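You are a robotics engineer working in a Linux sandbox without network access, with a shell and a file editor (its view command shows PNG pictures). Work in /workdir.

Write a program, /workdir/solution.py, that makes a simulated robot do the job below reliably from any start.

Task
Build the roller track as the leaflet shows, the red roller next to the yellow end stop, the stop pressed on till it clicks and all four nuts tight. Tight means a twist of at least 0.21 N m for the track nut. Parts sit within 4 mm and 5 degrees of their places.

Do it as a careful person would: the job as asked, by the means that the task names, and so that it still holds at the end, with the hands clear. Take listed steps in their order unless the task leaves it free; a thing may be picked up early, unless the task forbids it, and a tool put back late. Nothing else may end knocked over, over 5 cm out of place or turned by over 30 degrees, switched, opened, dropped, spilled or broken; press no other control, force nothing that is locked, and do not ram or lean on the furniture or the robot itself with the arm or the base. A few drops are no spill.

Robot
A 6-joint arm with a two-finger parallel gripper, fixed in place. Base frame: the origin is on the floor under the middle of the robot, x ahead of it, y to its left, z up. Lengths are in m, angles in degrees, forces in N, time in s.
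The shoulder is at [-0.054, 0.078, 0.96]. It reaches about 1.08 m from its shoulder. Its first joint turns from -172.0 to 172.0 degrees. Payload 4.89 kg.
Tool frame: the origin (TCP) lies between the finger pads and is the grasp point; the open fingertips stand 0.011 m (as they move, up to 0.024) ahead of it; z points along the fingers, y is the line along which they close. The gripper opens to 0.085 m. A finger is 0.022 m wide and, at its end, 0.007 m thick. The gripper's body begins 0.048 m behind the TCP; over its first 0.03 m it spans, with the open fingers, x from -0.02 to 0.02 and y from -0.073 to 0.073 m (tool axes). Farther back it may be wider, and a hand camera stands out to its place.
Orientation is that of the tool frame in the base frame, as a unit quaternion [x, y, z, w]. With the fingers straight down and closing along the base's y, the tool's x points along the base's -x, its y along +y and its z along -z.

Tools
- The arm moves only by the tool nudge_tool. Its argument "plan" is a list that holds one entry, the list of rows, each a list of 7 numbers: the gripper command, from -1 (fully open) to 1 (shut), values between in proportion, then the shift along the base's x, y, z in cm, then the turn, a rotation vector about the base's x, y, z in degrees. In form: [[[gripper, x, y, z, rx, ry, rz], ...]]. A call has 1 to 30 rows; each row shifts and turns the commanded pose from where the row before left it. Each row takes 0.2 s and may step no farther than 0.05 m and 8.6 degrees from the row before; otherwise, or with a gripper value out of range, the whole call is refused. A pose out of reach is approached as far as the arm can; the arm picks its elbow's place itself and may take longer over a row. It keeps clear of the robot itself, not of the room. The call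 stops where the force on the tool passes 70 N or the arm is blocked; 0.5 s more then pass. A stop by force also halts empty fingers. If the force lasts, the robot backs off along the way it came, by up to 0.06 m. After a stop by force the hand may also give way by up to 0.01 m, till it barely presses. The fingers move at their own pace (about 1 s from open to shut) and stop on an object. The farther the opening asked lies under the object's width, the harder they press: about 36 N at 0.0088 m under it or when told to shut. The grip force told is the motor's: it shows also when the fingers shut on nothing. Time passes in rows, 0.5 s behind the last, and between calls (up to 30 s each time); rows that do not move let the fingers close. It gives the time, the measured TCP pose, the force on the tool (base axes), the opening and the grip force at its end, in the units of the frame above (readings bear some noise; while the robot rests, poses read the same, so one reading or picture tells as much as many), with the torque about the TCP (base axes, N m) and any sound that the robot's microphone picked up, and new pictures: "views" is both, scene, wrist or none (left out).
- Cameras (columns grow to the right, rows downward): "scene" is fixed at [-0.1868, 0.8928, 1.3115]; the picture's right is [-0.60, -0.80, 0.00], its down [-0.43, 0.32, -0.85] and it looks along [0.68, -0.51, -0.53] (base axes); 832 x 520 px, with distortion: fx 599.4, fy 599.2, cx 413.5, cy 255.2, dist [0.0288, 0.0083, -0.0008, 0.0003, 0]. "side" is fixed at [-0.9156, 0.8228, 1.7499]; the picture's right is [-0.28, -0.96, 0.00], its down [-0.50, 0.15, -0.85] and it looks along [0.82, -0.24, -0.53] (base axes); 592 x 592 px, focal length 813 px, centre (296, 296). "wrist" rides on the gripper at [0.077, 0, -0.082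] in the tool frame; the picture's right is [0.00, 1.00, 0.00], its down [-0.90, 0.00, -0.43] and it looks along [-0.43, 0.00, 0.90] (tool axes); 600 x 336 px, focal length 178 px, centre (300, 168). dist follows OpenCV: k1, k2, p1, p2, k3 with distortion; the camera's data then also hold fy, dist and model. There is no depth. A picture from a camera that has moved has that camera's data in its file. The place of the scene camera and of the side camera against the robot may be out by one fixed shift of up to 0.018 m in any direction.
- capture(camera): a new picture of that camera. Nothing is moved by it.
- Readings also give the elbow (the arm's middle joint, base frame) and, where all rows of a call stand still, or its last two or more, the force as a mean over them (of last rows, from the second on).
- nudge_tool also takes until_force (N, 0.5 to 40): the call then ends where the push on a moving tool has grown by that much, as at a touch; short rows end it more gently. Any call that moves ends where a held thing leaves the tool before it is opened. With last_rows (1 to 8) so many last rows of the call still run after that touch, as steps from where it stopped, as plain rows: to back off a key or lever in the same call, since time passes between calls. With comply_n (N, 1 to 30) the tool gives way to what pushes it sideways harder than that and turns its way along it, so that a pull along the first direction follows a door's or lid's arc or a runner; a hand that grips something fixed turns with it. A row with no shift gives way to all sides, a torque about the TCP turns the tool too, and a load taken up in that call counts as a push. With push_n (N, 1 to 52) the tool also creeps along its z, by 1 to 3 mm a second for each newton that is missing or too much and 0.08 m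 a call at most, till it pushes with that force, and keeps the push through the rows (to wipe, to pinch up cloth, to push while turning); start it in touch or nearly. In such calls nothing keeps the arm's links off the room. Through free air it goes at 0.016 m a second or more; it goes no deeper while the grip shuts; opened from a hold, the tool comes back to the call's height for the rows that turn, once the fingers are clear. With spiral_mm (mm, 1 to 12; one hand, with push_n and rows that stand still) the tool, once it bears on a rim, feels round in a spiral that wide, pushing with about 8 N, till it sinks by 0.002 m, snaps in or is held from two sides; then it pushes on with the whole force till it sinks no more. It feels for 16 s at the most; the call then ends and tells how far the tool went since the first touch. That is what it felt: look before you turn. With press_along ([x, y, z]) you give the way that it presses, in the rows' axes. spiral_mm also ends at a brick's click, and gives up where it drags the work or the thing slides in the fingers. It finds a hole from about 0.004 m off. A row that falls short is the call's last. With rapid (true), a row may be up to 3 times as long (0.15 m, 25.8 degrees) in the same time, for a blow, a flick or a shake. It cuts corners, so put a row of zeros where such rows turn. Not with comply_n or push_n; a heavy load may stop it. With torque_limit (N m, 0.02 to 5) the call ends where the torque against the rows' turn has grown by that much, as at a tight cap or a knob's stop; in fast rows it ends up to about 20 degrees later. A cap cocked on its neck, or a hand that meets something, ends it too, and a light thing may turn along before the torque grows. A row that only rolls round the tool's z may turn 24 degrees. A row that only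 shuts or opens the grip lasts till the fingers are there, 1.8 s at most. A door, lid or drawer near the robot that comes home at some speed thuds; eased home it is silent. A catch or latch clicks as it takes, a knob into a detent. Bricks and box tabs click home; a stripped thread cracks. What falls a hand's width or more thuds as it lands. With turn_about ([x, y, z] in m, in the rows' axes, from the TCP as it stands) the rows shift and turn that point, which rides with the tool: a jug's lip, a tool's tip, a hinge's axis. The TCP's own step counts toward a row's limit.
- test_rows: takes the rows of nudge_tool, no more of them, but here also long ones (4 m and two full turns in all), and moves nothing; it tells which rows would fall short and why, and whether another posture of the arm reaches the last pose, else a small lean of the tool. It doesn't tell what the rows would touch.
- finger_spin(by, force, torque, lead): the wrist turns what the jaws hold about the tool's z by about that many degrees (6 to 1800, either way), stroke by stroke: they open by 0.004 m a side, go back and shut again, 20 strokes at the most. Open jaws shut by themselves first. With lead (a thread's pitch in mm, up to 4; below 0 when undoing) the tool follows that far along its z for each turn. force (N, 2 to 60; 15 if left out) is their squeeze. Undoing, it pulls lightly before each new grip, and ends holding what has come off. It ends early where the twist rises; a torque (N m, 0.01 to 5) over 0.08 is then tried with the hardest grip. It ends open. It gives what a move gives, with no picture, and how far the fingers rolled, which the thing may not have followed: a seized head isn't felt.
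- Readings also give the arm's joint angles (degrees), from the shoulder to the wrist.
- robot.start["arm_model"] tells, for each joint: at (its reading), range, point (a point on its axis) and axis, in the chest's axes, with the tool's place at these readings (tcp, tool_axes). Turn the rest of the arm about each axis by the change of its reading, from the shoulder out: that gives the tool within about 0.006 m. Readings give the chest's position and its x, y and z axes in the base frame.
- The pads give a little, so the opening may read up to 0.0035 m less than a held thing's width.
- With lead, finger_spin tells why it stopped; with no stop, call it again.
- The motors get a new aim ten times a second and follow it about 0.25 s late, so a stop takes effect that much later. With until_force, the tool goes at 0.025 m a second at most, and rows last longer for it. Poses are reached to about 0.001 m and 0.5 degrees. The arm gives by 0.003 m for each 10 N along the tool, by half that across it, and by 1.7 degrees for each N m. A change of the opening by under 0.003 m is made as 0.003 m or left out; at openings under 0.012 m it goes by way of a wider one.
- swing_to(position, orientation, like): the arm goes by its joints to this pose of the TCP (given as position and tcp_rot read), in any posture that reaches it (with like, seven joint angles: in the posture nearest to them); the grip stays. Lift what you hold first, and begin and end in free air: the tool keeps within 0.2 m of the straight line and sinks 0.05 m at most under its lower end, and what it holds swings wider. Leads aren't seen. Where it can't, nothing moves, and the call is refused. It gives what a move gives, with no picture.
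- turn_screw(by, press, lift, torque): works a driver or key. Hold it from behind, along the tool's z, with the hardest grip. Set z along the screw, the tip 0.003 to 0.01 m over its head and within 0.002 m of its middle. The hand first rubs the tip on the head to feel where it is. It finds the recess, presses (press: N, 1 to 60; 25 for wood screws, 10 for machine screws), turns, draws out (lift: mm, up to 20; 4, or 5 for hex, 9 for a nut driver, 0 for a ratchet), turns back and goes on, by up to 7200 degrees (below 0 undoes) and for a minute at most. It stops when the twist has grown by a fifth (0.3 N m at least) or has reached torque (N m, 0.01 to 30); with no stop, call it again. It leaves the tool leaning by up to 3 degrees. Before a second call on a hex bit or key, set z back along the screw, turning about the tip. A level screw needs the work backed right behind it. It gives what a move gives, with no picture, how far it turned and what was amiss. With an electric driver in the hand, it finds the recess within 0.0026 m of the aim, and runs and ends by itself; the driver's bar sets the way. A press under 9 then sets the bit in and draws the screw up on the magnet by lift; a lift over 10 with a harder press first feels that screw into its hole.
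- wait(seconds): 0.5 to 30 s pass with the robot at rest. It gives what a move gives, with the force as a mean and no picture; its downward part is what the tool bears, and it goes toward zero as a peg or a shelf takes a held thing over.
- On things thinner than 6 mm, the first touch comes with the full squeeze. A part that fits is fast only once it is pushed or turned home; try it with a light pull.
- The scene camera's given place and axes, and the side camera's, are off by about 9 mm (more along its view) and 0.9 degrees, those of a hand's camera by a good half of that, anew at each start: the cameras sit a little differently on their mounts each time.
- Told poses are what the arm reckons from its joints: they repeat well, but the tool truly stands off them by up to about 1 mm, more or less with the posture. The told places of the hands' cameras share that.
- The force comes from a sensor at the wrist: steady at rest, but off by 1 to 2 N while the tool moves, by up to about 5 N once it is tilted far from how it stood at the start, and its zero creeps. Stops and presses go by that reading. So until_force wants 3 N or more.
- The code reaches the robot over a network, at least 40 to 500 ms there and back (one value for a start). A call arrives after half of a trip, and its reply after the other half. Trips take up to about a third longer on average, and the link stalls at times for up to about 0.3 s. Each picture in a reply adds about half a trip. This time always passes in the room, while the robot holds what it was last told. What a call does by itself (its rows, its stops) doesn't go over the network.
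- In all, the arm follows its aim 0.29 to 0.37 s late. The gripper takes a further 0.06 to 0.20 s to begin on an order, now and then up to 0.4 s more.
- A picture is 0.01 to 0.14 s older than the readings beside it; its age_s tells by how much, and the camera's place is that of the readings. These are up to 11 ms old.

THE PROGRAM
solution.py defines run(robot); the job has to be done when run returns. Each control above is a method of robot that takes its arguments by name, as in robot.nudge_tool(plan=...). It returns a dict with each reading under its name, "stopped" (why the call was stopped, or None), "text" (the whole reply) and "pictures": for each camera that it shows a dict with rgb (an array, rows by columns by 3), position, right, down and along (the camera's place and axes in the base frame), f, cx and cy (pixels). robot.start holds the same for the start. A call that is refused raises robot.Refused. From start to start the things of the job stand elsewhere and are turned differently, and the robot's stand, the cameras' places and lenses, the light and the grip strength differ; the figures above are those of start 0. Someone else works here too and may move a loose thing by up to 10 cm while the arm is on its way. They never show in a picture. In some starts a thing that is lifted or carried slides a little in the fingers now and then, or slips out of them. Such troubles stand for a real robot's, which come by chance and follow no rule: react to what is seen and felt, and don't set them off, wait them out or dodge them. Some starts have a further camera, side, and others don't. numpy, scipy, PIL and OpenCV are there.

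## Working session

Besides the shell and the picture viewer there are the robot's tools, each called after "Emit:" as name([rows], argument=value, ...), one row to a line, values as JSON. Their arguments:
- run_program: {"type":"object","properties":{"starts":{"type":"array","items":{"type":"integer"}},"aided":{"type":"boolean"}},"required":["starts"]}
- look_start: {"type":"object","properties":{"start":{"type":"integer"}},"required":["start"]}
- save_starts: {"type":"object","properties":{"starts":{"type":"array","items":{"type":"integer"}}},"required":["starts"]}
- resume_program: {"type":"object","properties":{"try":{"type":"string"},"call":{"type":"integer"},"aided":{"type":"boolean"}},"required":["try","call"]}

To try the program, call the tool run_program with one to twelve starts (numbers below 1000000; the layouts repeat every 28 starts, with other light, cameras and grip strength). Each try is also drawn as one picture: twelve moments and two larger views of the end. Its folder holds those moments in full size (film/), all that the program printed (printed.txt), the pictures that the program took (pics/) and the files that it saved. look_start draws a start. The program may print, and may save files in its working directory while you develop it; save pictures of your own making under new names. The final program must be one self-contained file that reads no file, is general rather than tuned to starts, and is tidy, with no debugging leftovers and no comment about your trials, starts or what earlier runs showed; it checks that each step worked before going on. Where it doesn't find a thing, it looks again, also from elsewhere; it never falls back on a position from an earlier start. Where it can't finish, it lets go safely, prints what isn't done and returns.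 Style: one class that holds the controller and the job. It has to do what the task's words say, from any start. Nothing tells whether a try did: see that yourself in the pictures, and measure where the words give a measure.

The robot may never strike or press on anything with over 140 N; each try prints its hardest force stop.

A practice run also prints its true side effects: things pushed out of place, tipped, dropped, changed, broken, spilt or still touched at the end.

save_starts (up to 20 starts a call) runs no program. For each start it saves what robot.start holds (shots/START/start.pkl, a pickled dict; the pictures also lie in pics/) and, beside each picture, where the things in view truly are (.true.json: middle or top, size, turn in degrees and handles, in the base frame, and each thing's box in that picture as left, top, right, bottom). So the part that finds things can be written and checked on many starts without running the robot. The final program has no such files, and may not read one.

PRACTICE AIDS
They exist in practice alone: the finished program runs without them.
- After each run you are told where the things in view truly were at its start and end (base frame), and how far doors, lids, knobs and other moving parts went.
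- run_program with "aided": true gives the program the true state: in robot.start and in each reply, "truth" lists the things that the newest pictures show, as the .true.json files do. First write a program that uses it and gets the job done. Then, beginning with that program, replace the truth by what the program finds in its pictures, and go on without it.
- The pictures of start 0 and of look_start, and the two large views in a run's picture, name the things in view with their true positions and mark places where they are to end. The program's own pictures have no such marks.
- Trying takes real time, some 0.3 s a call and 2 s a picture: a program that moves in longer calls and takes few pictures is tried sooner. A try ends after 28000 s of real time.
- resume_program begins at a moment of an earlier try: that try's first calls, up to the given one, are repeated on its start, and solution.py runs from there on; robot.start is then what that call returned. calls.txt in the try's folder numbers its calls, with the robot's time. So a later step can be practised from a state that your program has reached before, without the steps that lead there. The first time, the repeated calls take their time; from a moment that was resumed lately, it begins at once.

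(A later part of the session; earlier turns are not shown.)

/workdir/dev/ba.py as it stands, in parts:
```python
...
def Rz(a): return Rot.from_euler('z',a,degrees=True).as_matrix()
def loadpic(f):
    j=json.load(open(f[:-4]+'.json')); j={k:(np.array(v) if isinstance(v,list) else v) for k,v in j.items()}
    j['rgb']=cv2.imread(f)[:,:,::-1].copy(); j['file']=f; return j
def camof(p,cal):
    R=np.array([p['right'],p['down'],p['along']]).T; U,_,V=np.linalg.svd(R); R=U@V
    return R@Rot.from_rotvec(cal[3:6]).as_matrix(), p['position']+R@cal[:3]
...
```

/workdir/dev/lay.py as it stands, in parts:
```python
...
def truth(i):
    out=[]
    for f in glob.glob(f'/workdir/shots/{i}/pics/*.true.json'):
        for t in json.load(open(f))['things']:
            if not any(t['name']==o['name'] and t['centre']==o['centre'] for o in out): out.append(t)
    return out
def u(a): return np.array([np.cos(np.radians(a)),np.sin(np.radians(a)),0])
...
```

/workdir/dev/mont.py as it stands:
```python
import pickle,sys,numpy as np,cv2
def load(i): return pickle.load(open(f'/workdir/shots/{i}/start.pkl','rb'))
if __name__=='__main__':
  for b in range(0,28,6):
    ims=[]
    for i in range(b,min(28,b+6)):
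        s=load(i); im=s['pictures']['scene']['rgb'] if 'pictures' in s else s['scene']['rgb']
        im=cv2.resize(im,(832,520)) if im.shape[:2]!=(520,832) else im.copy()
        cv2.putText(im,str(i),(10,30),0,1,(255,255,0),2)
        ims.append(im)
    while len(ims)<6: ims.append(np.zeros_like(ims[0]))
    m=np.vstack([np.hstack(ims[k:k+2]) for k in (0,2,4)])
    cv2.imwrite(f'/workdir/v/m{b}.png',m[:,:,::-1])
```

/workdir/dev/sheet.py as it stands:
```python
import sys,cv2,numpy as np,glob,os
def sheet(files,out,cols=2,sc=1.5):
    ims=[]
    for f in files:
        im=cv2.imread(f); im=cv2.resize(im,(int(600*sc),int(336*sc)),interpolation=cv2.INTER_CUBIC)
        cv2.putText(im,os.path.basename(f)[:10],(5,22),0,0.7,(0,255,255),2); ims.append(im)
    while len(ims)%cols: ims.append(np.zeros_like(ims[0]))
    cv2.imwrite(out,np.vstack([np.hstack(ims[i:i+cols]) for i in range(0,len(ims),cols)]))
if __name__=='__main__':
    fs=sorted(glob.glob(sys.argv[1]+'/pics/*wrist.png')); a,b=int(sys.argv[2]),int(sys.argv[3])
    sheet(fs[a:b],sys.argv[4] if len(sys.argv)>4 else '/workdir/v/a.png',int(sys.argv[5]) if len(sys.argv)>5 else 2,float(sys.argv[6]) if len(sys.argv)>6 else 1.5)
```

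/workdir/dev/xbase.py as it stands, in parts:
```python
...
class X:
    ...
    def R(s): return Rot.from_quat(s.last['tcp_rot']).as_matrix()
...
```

View /workdir/v/lay0.png

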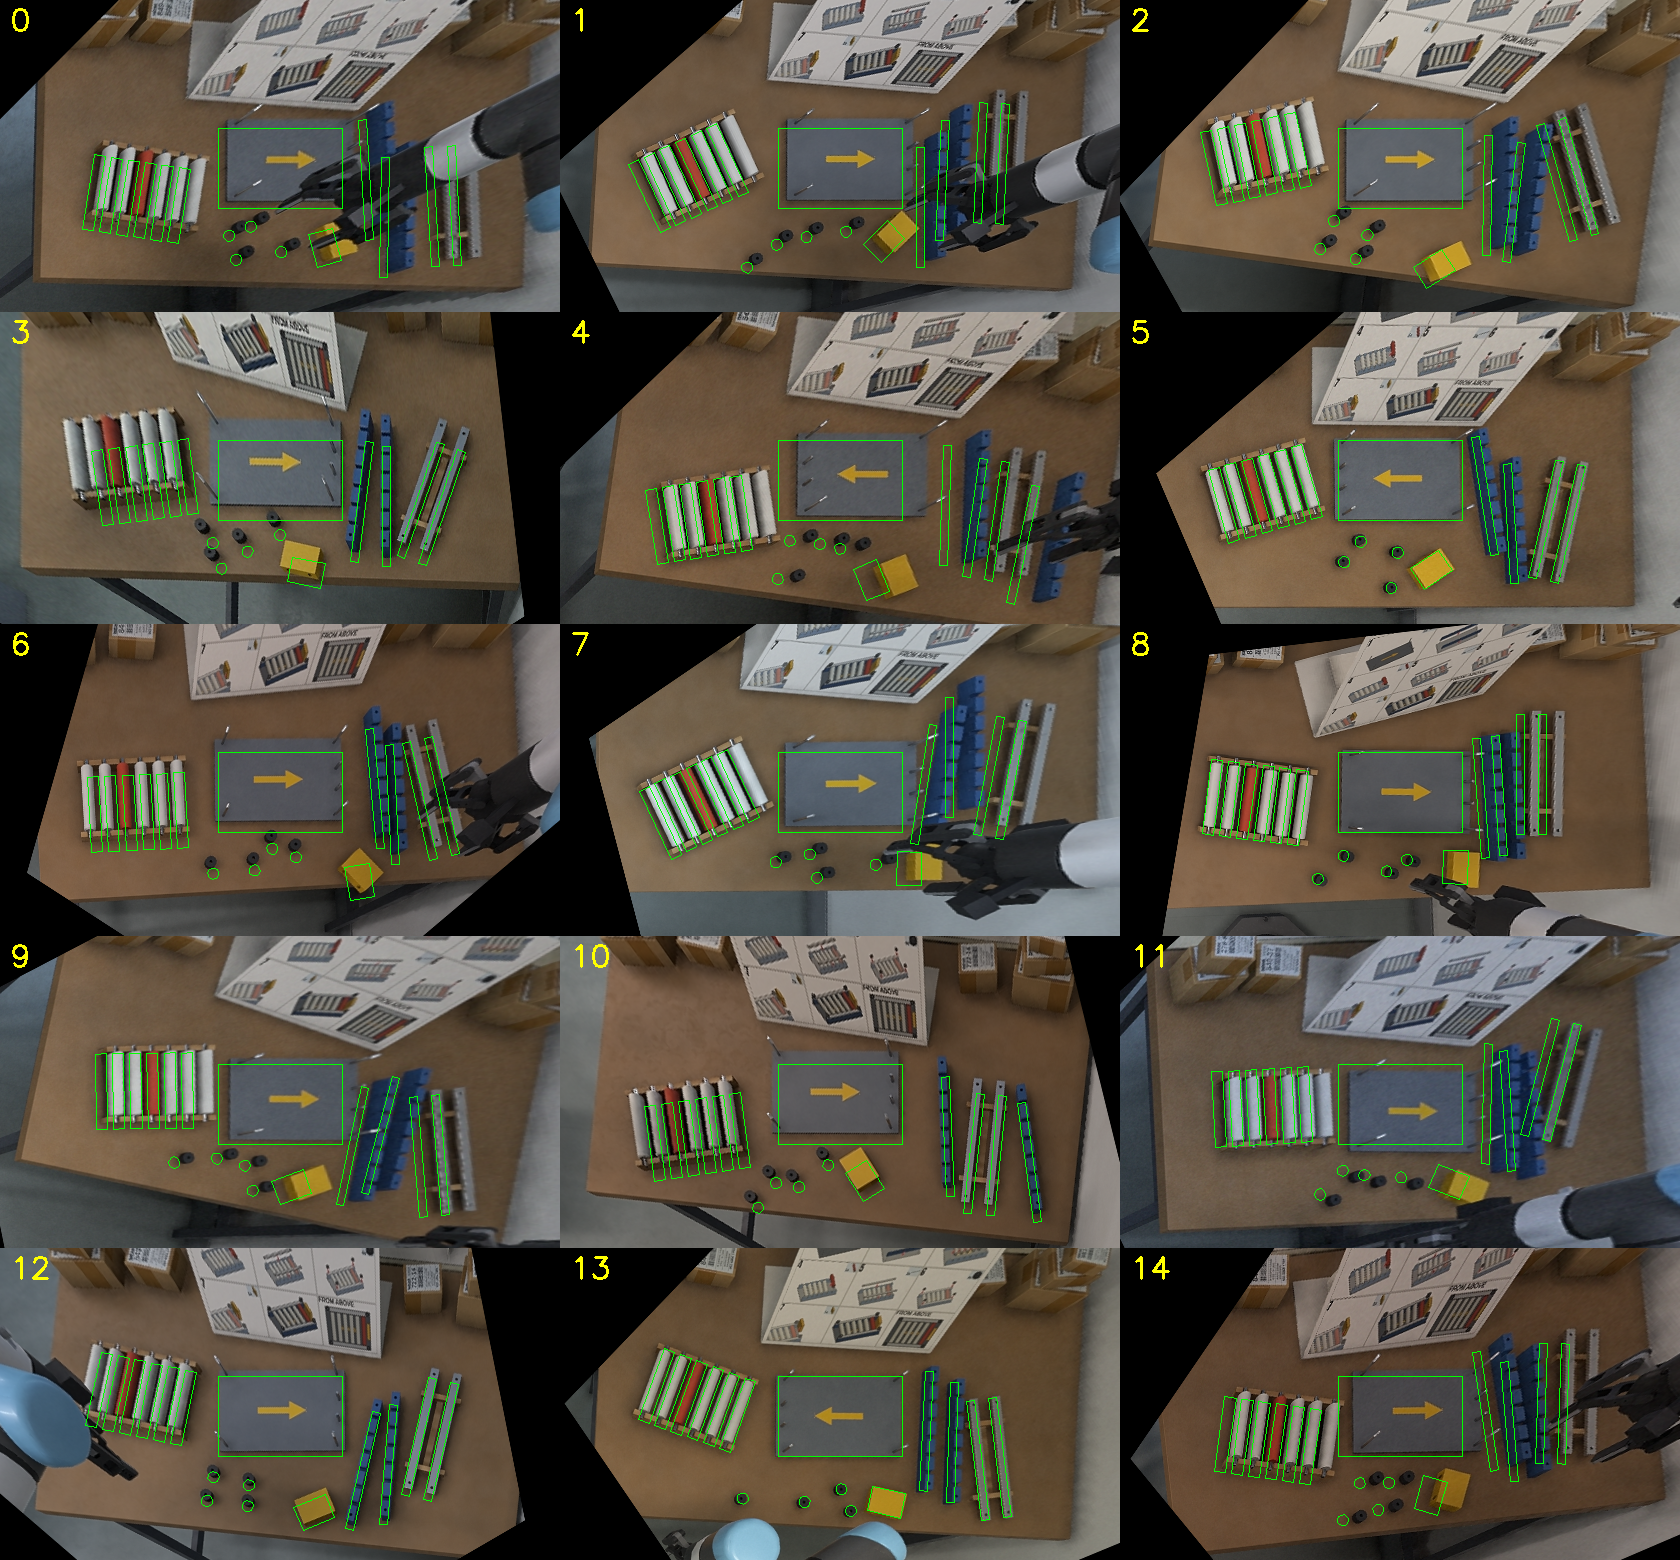

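View /workdir/v/lay15.png

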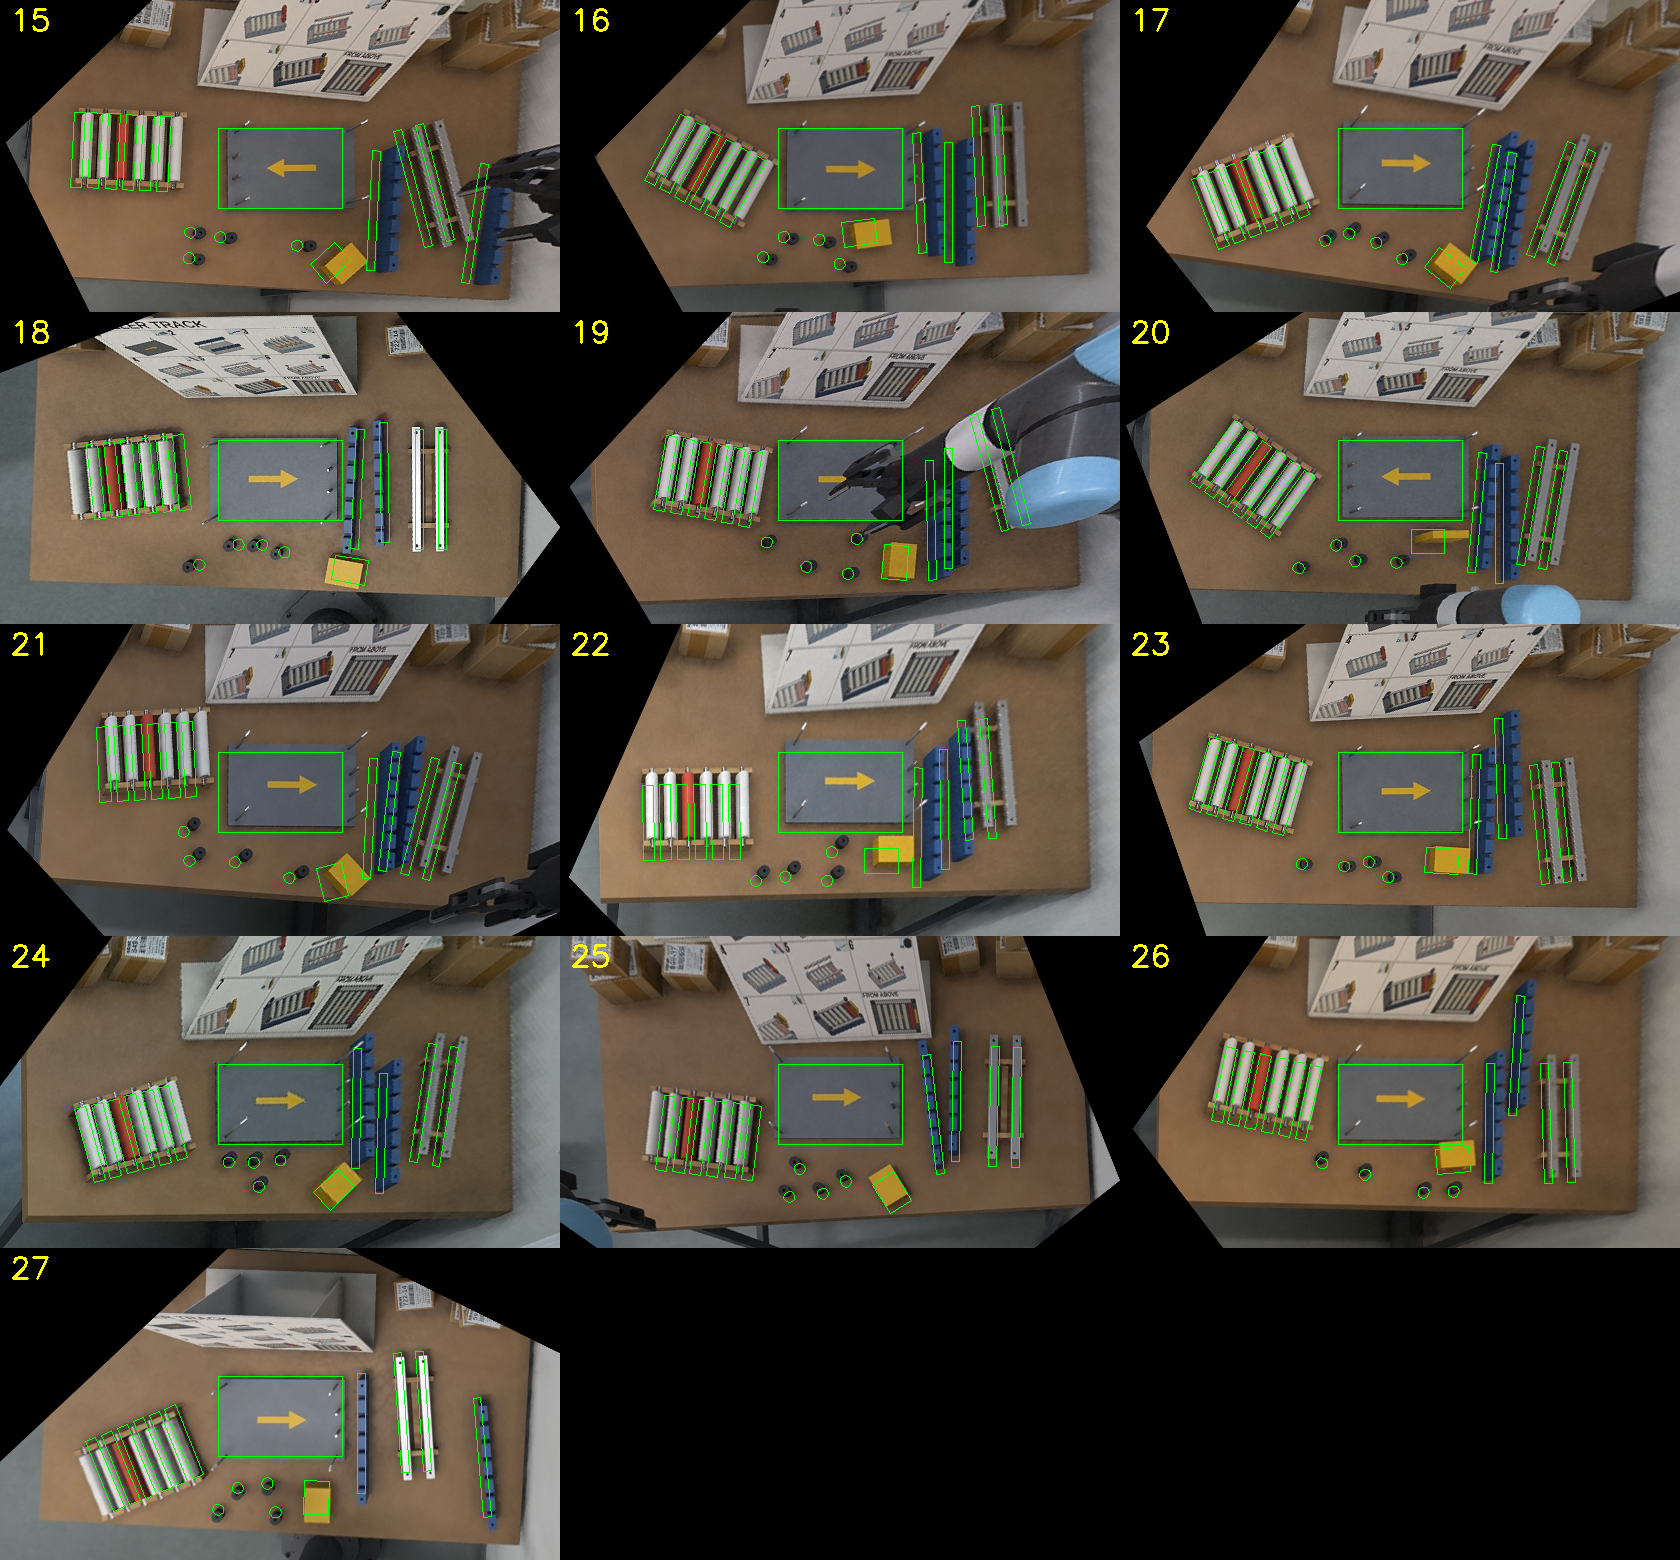

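```bash
cd /workdir; python3 -c "
import sys; sys.path.insert(0,'dev')
from lay import *
for i in range(28):
    T=truth(i)
    print(i,[(t['centre'],t['yaw'],t['tilt'],t['foot_top_z']) for t in T if 'stop' in t['name']],set((t['name'][:9],t['tilt'],t['centre'][2]) for t in T if 'stop' not in t['name'] and (t['name'][:9],t['tilt'],t['centre'][2]) not in [('track bed',0,.769),('side rail',0,.755),('keeper ba',0,.755),('track rol',90,.76),('brake rol',90,.76),('track nut',0,.748)]))
"
python3 dev/sheet.py runs/003_start0 0 12 v/a.png 3 1
```

```text
0 [([0.594, 0.234, 0.749], 152.0, 90, [0.74, 0.758])] set()
1 [([0.687, 0.295, 0.749], -87.0, 90, [0.74, 0.758])] set()
2 [([0.581, 0.299, 0.749], 86.0, 90, [0.74, 0.758])] set()
3 [([0.587, 0.212, 0.749], 35.0, 90, [0.74, 0.758])] set()
4 [([0.708, -0.141, 0.749], 120.0, 90, [0.74, 0.758])] set()
5 [([0.631, 0.254, 0.749], -101.0, 90, [0.74, 0.758])] set()
6 [([0.588, 0.206, 0.749], -39.0, 90, [0.74, 0.758])] set()
7 [([0.679, 0.17, 0.749], 134.0, 90, [0.74, 0.758])] set()
8 [([0.549, 0.233, 0.749], 130.0, 90, [0.74, 0.758])] set()
9 [([0.632, 0.242, 0.749], -103.0, 90, [0.74, 0.758])] set()
10 [([0.611, 0.313, 0.749], -7.0, 90, [0.74, 0.758])] set()
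11 [([0.701, -0.261, 0.749], -25.0, 90, [0.74, 0.758])] set()
12 [([0.6, 0.333, 0.749], -107.0, 90, [0.74, 0.758])] set()
13 [([0.572, 0.344, 0.749], 35.0, 90, [0.74, 0.758])] set()
14 [([0.613, 0.321, 0.749], -67.0, 90, [0.74, 0.758])] set()
15 [([0.576, 0.202, 0.749], -90.0, 90, [0.74, 0.758])] set()
16 [([0.559, 0.352, 0.749], 51.0, 90, [0.74, 0.758])] set()
17 [([0.7, -0.237, 0.749], 150.0, 90, [0.74, 0.758])] set()
18 [([0.691, -0.265, 0.749], -8.0, 90, [0.74, 0.758])] set()
19 [([0.694, 0.163, 0.749], 128.0, 90, [0.74, 0.758])] set()
20 [([0.773, -0.29, 0.771], 2.0, 0, [0.74, 0.802])] set()
21 [([0.685, -0.282, 0.749], 107.0, 90, [0.74, 0.758])] set()
22 [([0.583, 0.376, 0.749], -136.0, 90, [0.74, 0.758])] set()
23 [([0.609, 0.374, 0.749], 42.0, 90, [0.74, 0.758])] set()
24 [([0.556, 0.287, 0.749], 89.0, 90, [0.74, 0.758])] set()
25 [([0.702, -0.194, 0.749], -61.0, 90, [0.74, 0.758])] set()
26 [([0.383, -0.473, 0.749], -39.0, 90, [0.74, 0.758])] set()
27 [([0.724, -0.186, 0.749], -89.0, 90, [0.74, 0.758])] set()
```

View /workdir/v/a.png

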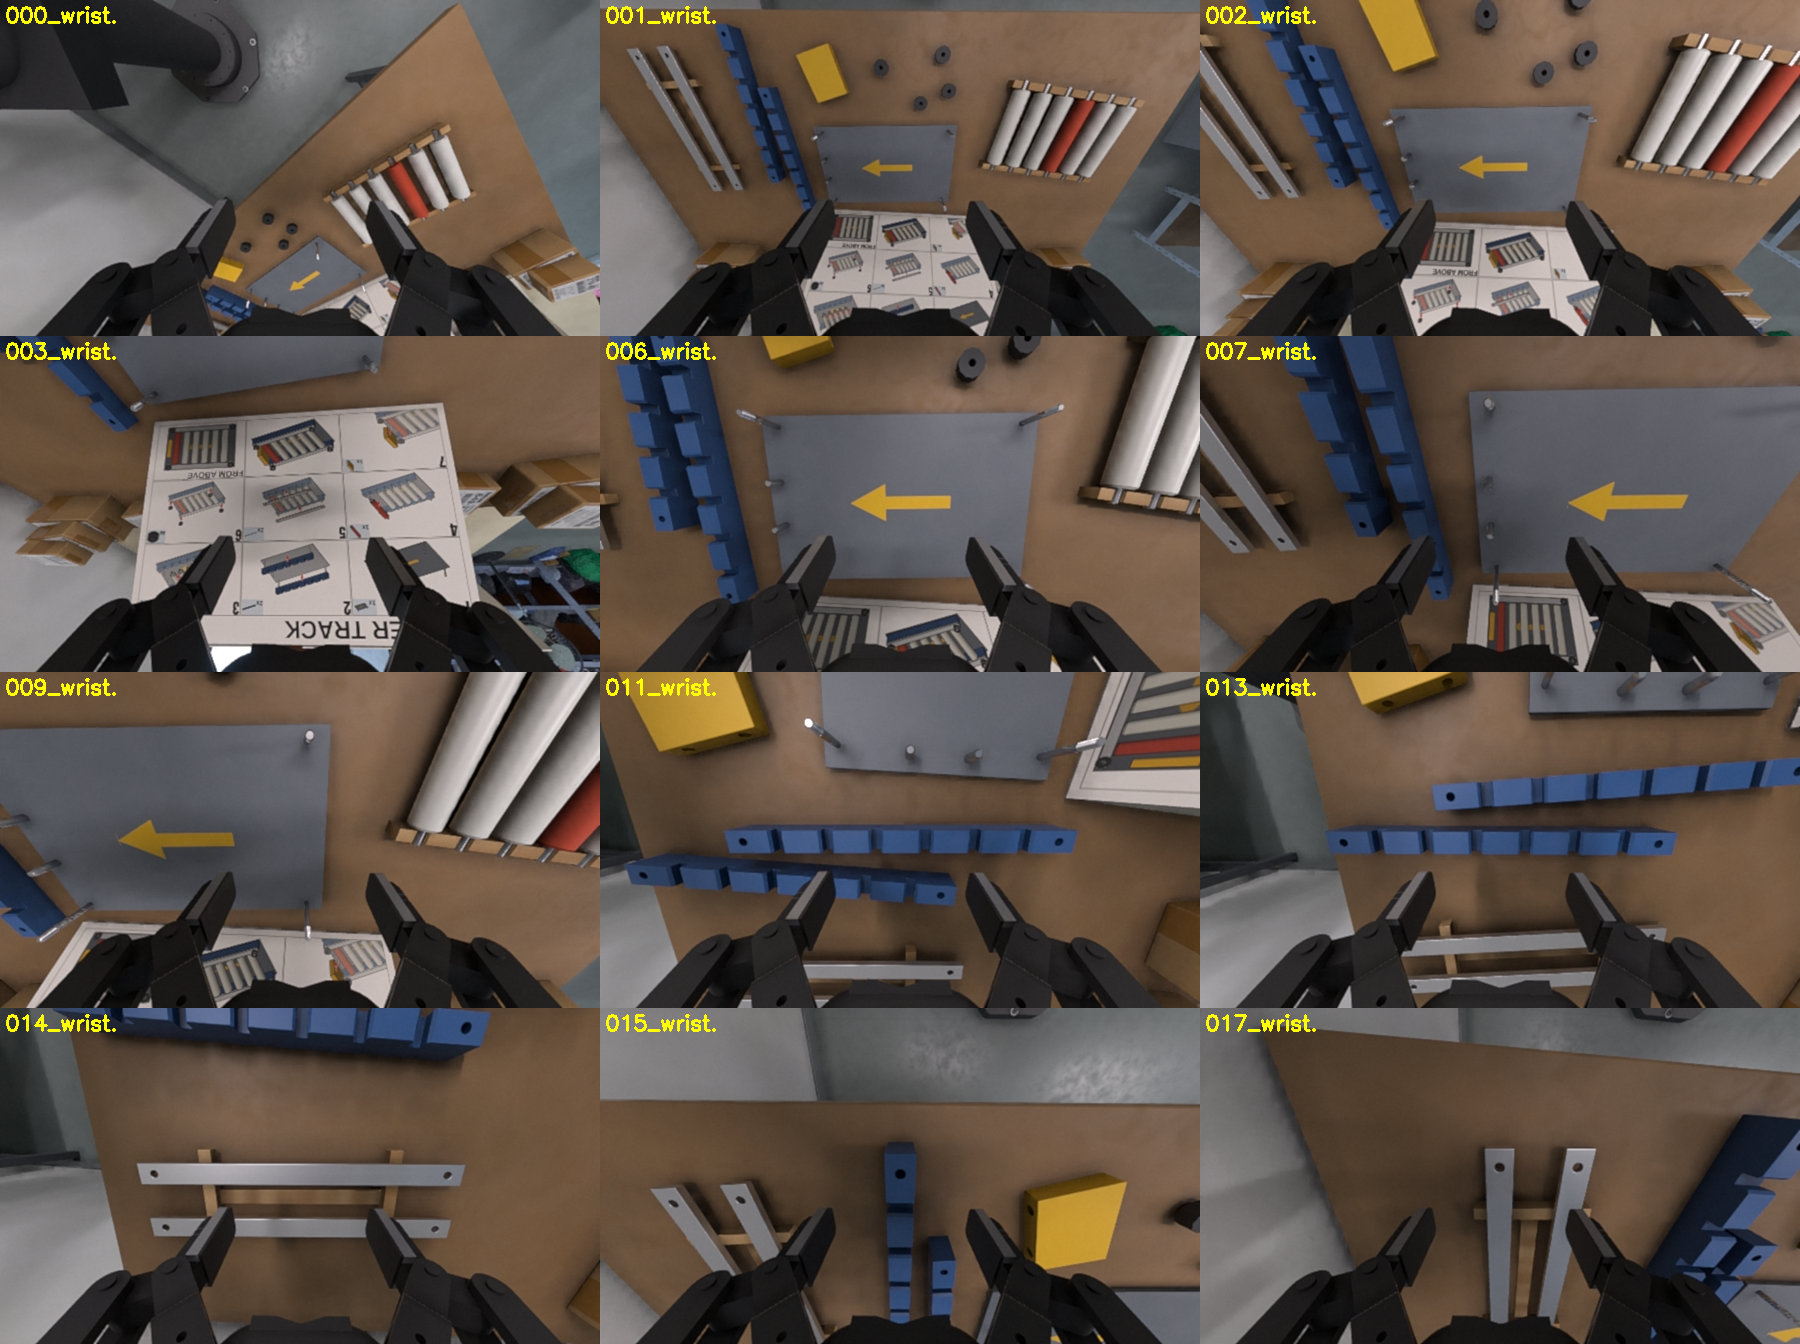

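```bash
cd /workdir; cat > dev/t1.py <<'EOF'
import sys; sys.path.insert(0,'/workdir/dev')
from ba import *
cal=np.load('dev/cal.npy')[:6]
def tri(lst):
    A=0;b=0
    for f,uv in lst:
        p=loadpic(f'runs/003_start0/pics/{f}_wrist.png');R,c=camof(p,cal);d=R@np.r_[(np.array(uv)-[299.5,167.5])/p['f'],1];d/=np.linalg.norm(d)
        M=np.eye(3)-np.outer(d,d);A=A+M;b=b+M@c
    return (Rz(-43.7).T@(np.linalg.solve(A,b)-[.6502,.4543,.7396])*1000).round(1)
print(tri([('001',(217,286)),('003',(153,201))]))
print(tri([('003',(154,87)),('007',(272,250)),('011',(466,127))]))
from lay import *
names={'track bed':(0,.06,.748),'side rail':(0,0,.77),'keeper bar':(0.03,0,.758),'track roller':(0,0,.76),'brake roller':(0,0,.76),'track nut':(.008,0,.756),'end stop':(0,0,.758)}
EOF
python3 dev/t1.py
python3 dev/sheet.py runs/007_start0 0 15 v/a.png 3 1;  python3 dev/sheet.py runs/007_start0 15 30 v/b.png 3 1; ls runs/007_start0/pics/*wrist.png | wc -l; cat runs/007_start0/pics/$(ls runs/007_start0/pics | grep wrist.json | head -3 | tail -1)
```

```text
[146.6 204.5 159.9]
[170.2 125.1   6. ]
35
{"position": [0.5322, 0.4432, 0.9184], "right": [0.6887, 0.7251, 0.0034], "down": [0.6546, -0.6237, 0.4272], "along": [0.3118, -0.292, -0.9042], "f": 177.5, "cx": 300.0, "cy": 168.0, "age_s": 0.045}
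```

View /workdir/v/a.png

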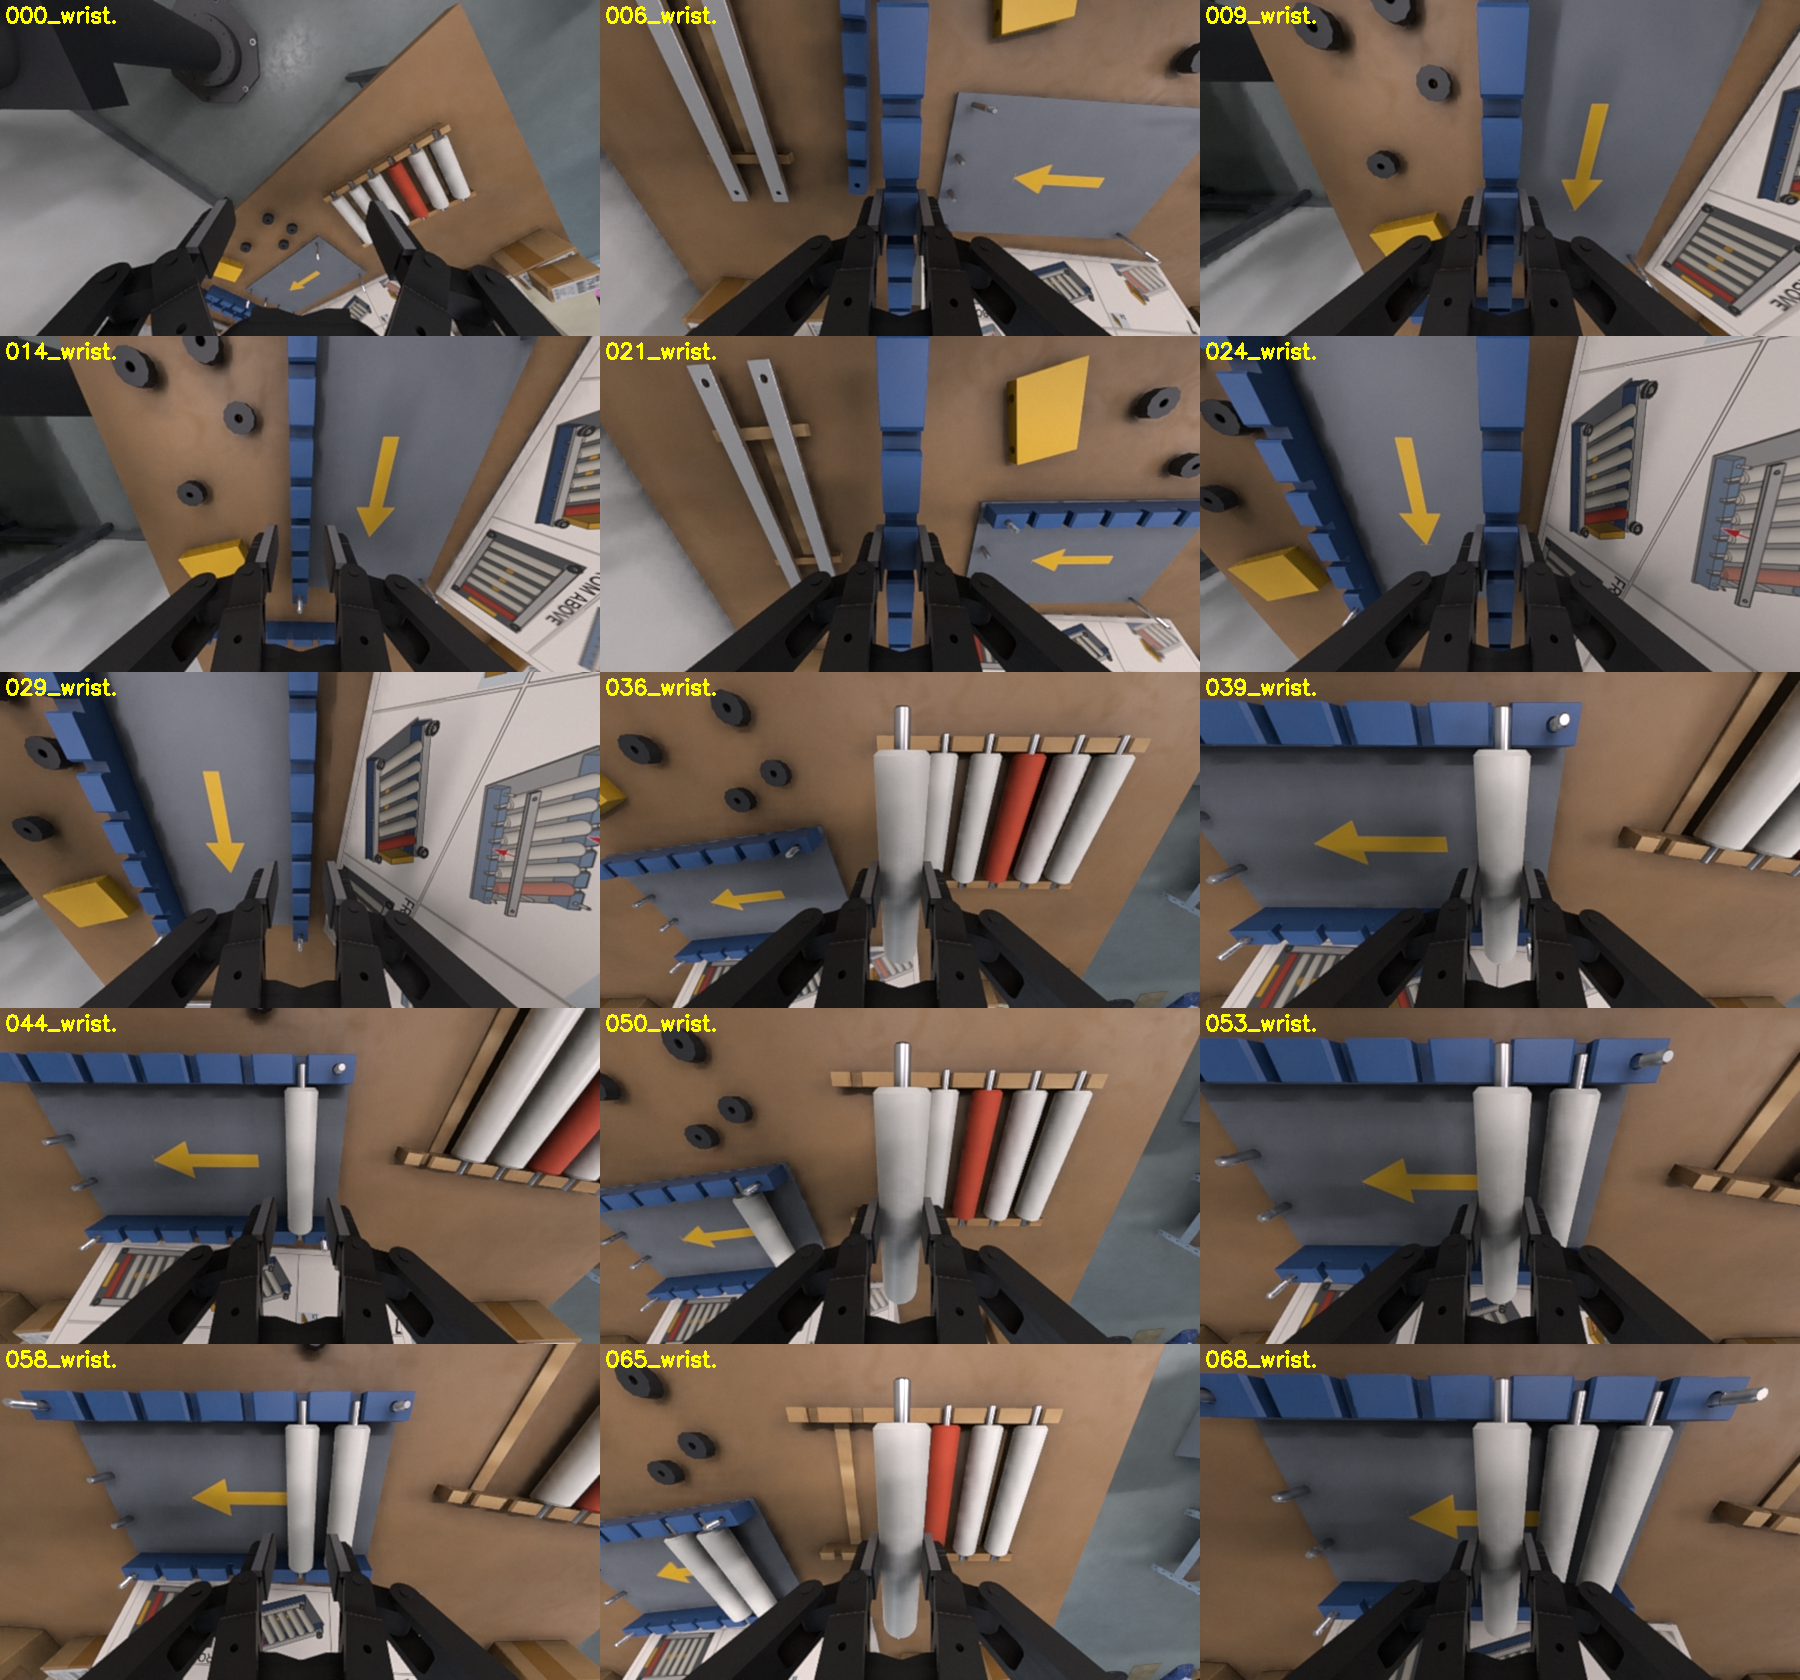

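View /workdir/v/b.png

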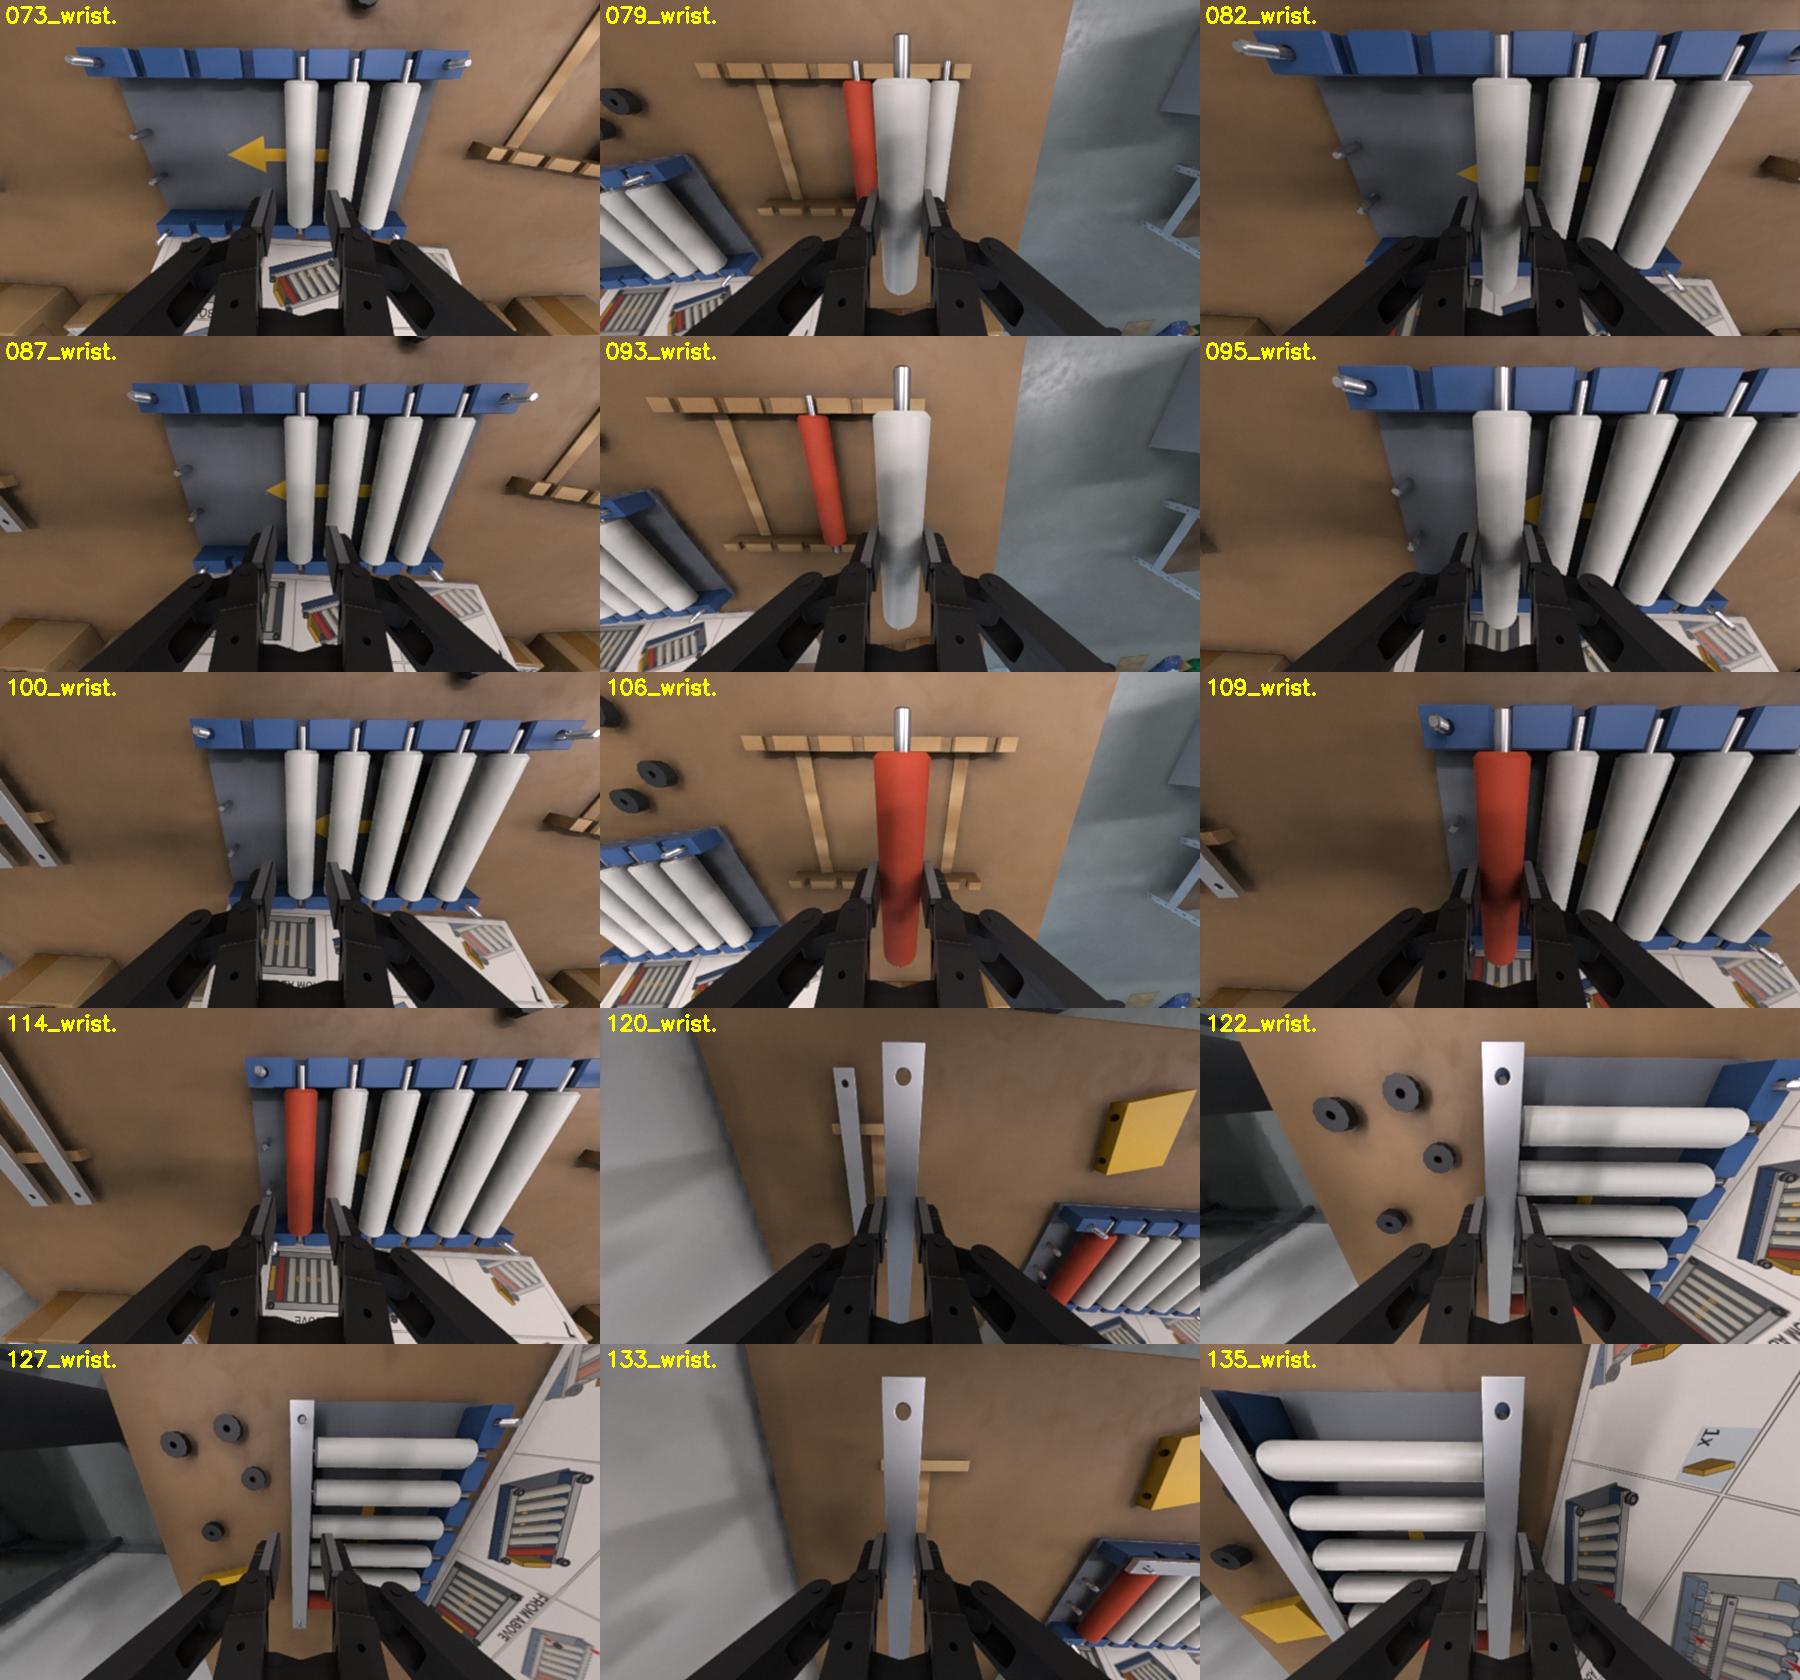

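```bash
cd /workdir; python3 -c "
import sys; sys.path.insert(0,'dev')
from lay import *
for i in range(28):
    T=truth(i); s=load(i); o=np.array(s['arm_model']['point'][0])
    r=lambda p: int(np.linalg.norm((np.array(p)-o)[:2])*1000)
    b=[t for t in T if t['name']=='track bed'][0];c=np.array(b['centre'])
    print(i,o[:2],'bed',r(c),'studs',sorted(r(c+a*.136*u(b['yaw'])+k*.088*u(b['yaw']+90)) for a in(-1,1) for k in (-1,1)),'farrail',max(r(c+k*.088*u(b['yaw']+90)) for k in (-1,1)),'pegs',r(c+.141*u(b['yaw'])),{n:sorted(r(t['centre']) for t in T if n in t['name'])[-2:] for n in('rail','bar','roller')})
"; python3 dev/sheet.py runs/007_start0 29 35 v/a.png 2 1.5
```

```text
0 [0.06 0.  ] bed 745 studs [649, 694, 825, 860] farrail 832 pegs 778 {'rail': [717, 779], 'bar': [806, 843], 'roller': [739, 764]}
1 [0.06 0.  ] bed 836 studs [733, 790, 909, 956] farrail 923 pegs 874 {'rail': [808, 893], 'bar': [977, 1006], 'roller': [840, 850]}
2 [0.06 0.  ] bed 818 studs [716, 771, 892, 937] farrail 904 pegs 855 {'rail': [824, 841], 'bar': [941, 984], 'roller': [858, 864]}
3 [0.06 0.  ] bed 767 studs [662, 727, 838, 890] farrail 854 pegs 810 {'rail': [788, 809], 'bar': [870, 888], 'roller': [772, 782]}
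4 [0.06 0.  ] bed 884 studs [783, 834, 959, 1001] farrail 971 pegs 871 {'rail': [908, 936], 'bar': [918, 942], 'roller': [808, 816]}
5 [0.06 0.  ] bed 819 studs [718, 772, 894, 938] farrail 906 pegs 806 {'rail': [816, 847], 'bar': [873, 896], 'roller': [801, 808]}
6 [0.06 0.  ] bed 754 studs [679, 680, 852, 853] farrail 842 pegs 767 {'rail': [776, 800], 'bar': [811, 848], 'roller': [816, 837]}
7 [0.06 0.  ] bed 762 studs [660, 717, 836, 882] farrail 848 pegs 801 {'rail': [845, 932], 'bar': [943, 967], 'roller': [760, 773]}
8 [0.06 0.  ] bed 706 studs [629, 636, 803, 808] farrail 794 pegs 723 {'rail': [725, 745], 'bar': [816, 839], 'roller': [802, 828]}
9 [0.06 0.  ] bed 789 studs [659, 780, 830, 928] farrail 870 pegs 855 {'rail': [793, 859], 'bar': [889, 934], 'roller': [761, 764]}
10 [0.06 0.  ] bed 799 studs [694, 757, 869, 921] farrail 885 pegs 840 {'rail': [826, 904], 'bar': [829, 860], 'roller': [735, 745]}
11 [0.06 0.  ] bed 854 studs [760, 797, 936, 966] farrail 941 pegs 882 {'rail': [908, 911], 'bar': [1022, 1035], 'roller': [892, 905]}
12 [0.06 0.  ] bed 848 studs [751, 795, 927, 963] farrail 935 pegs 880 {'rail': [778, 820], 'bar': [918, 937], 'roller': [940, 962]}
13 [0.06 0.  ] bed 813 studs [731, 744, 906, 916] farrail 901 pegs 819 {'rail': [810, 815], 'bar': [798, 831], 'roller': [954, 984]}
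14 [0.06 0.  ] bed 829 studs [749, 758, 924, 931] farrail 917 pegs 845 {'rail': [867, 874], 'bar': [940, 962], 'roller': [862, 887]}
15 [0.06 0.  ] bed 740 studs [642, 692, 818, 858] farrail 827 pegs 730 {'rail': [718, 850], 'bar': [818, 861], 'roller': [846, 866]}
16 [0.06 0.  ] bed 766 studs [684, 698, 859, 870] farrail 854 pegs 785 {'rail': [741, 745], 'bar': [860, 888], 'roller': [868, 903]}
17 [0.06 0.  ] bed 875 studs [765, 837, 940, 1000] farrail 961 pegs 920 {'rail': [871, 876], 'bar': [970, 987], 'roller': [807, 818]}
18 [0.06 0.  ] bed 853 studs [757, 797, 933, 966] farrail 940 pegs 882 {'rail': [878, 919], 'bar': [943, 972], 'roller': [901, 912]}
19 [0.06 0.  ] bed 799 studs [693, 759, 869, 922] farrail 885 pegs 842 {'rail': [791, 838], 'bar': [969, 1012], 'roller': [819, 838]}
20 [0.06 0.  ] bed 889 studs [774, 856, 949, 1017] farrail 974 pegs 861 {'rail': [889, 896], 'bar': [975, 1001], 'roller': [912, 944]}
21 [0.06 0.  ] bed 849 studs [741, 809, 917, 973] farrail 935 pegs 892 {'rail': [869, 908], 'bar': [940, 961], 'roller': [922, 931]}
22 [0.06 0.  ] bed 808 studs [731, 735, 905, 908] farrail 896 pegs 819 {'rail': [743, 806], 'bar': [892, 916], 'roller': [859, 882]}
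23 [0.06 0.  ] bed 821 studs [740, 752, 915, 924] farrail 909 pegs 839 {'rail': [797, 900], 'bar': [832, 863], 'roller': [949, 979]}
24 [0.06 0.  ] bed 766 studs [689, 694, 863, 867] farrail 854 pegs 782 {'rail': [743, 784], 'bar': [854, 872], 'roller': [796, 810]}
25 [0.06 0.  ] bed 872 studs [790, 801, 965, 974] farrail 960 pegs 888 {'rail': [886, 936], 'bar': [960, 984], 'roller': [873, 896]}
26 [0.06 0.  ] bed 701 studs [624, 631, 798, 803] farrail 789 pegs 712 {'rail': [685, 867], 'bar': [741, 771], 'roller': [849, 877]}
27 [0.06 0.  ] bed 866 studs [768, 813, 944, 981] farrail 953 pegs 898 {'rail': [880, 985], 'bar': [967, 996], 'roller': [791, 800]}
```

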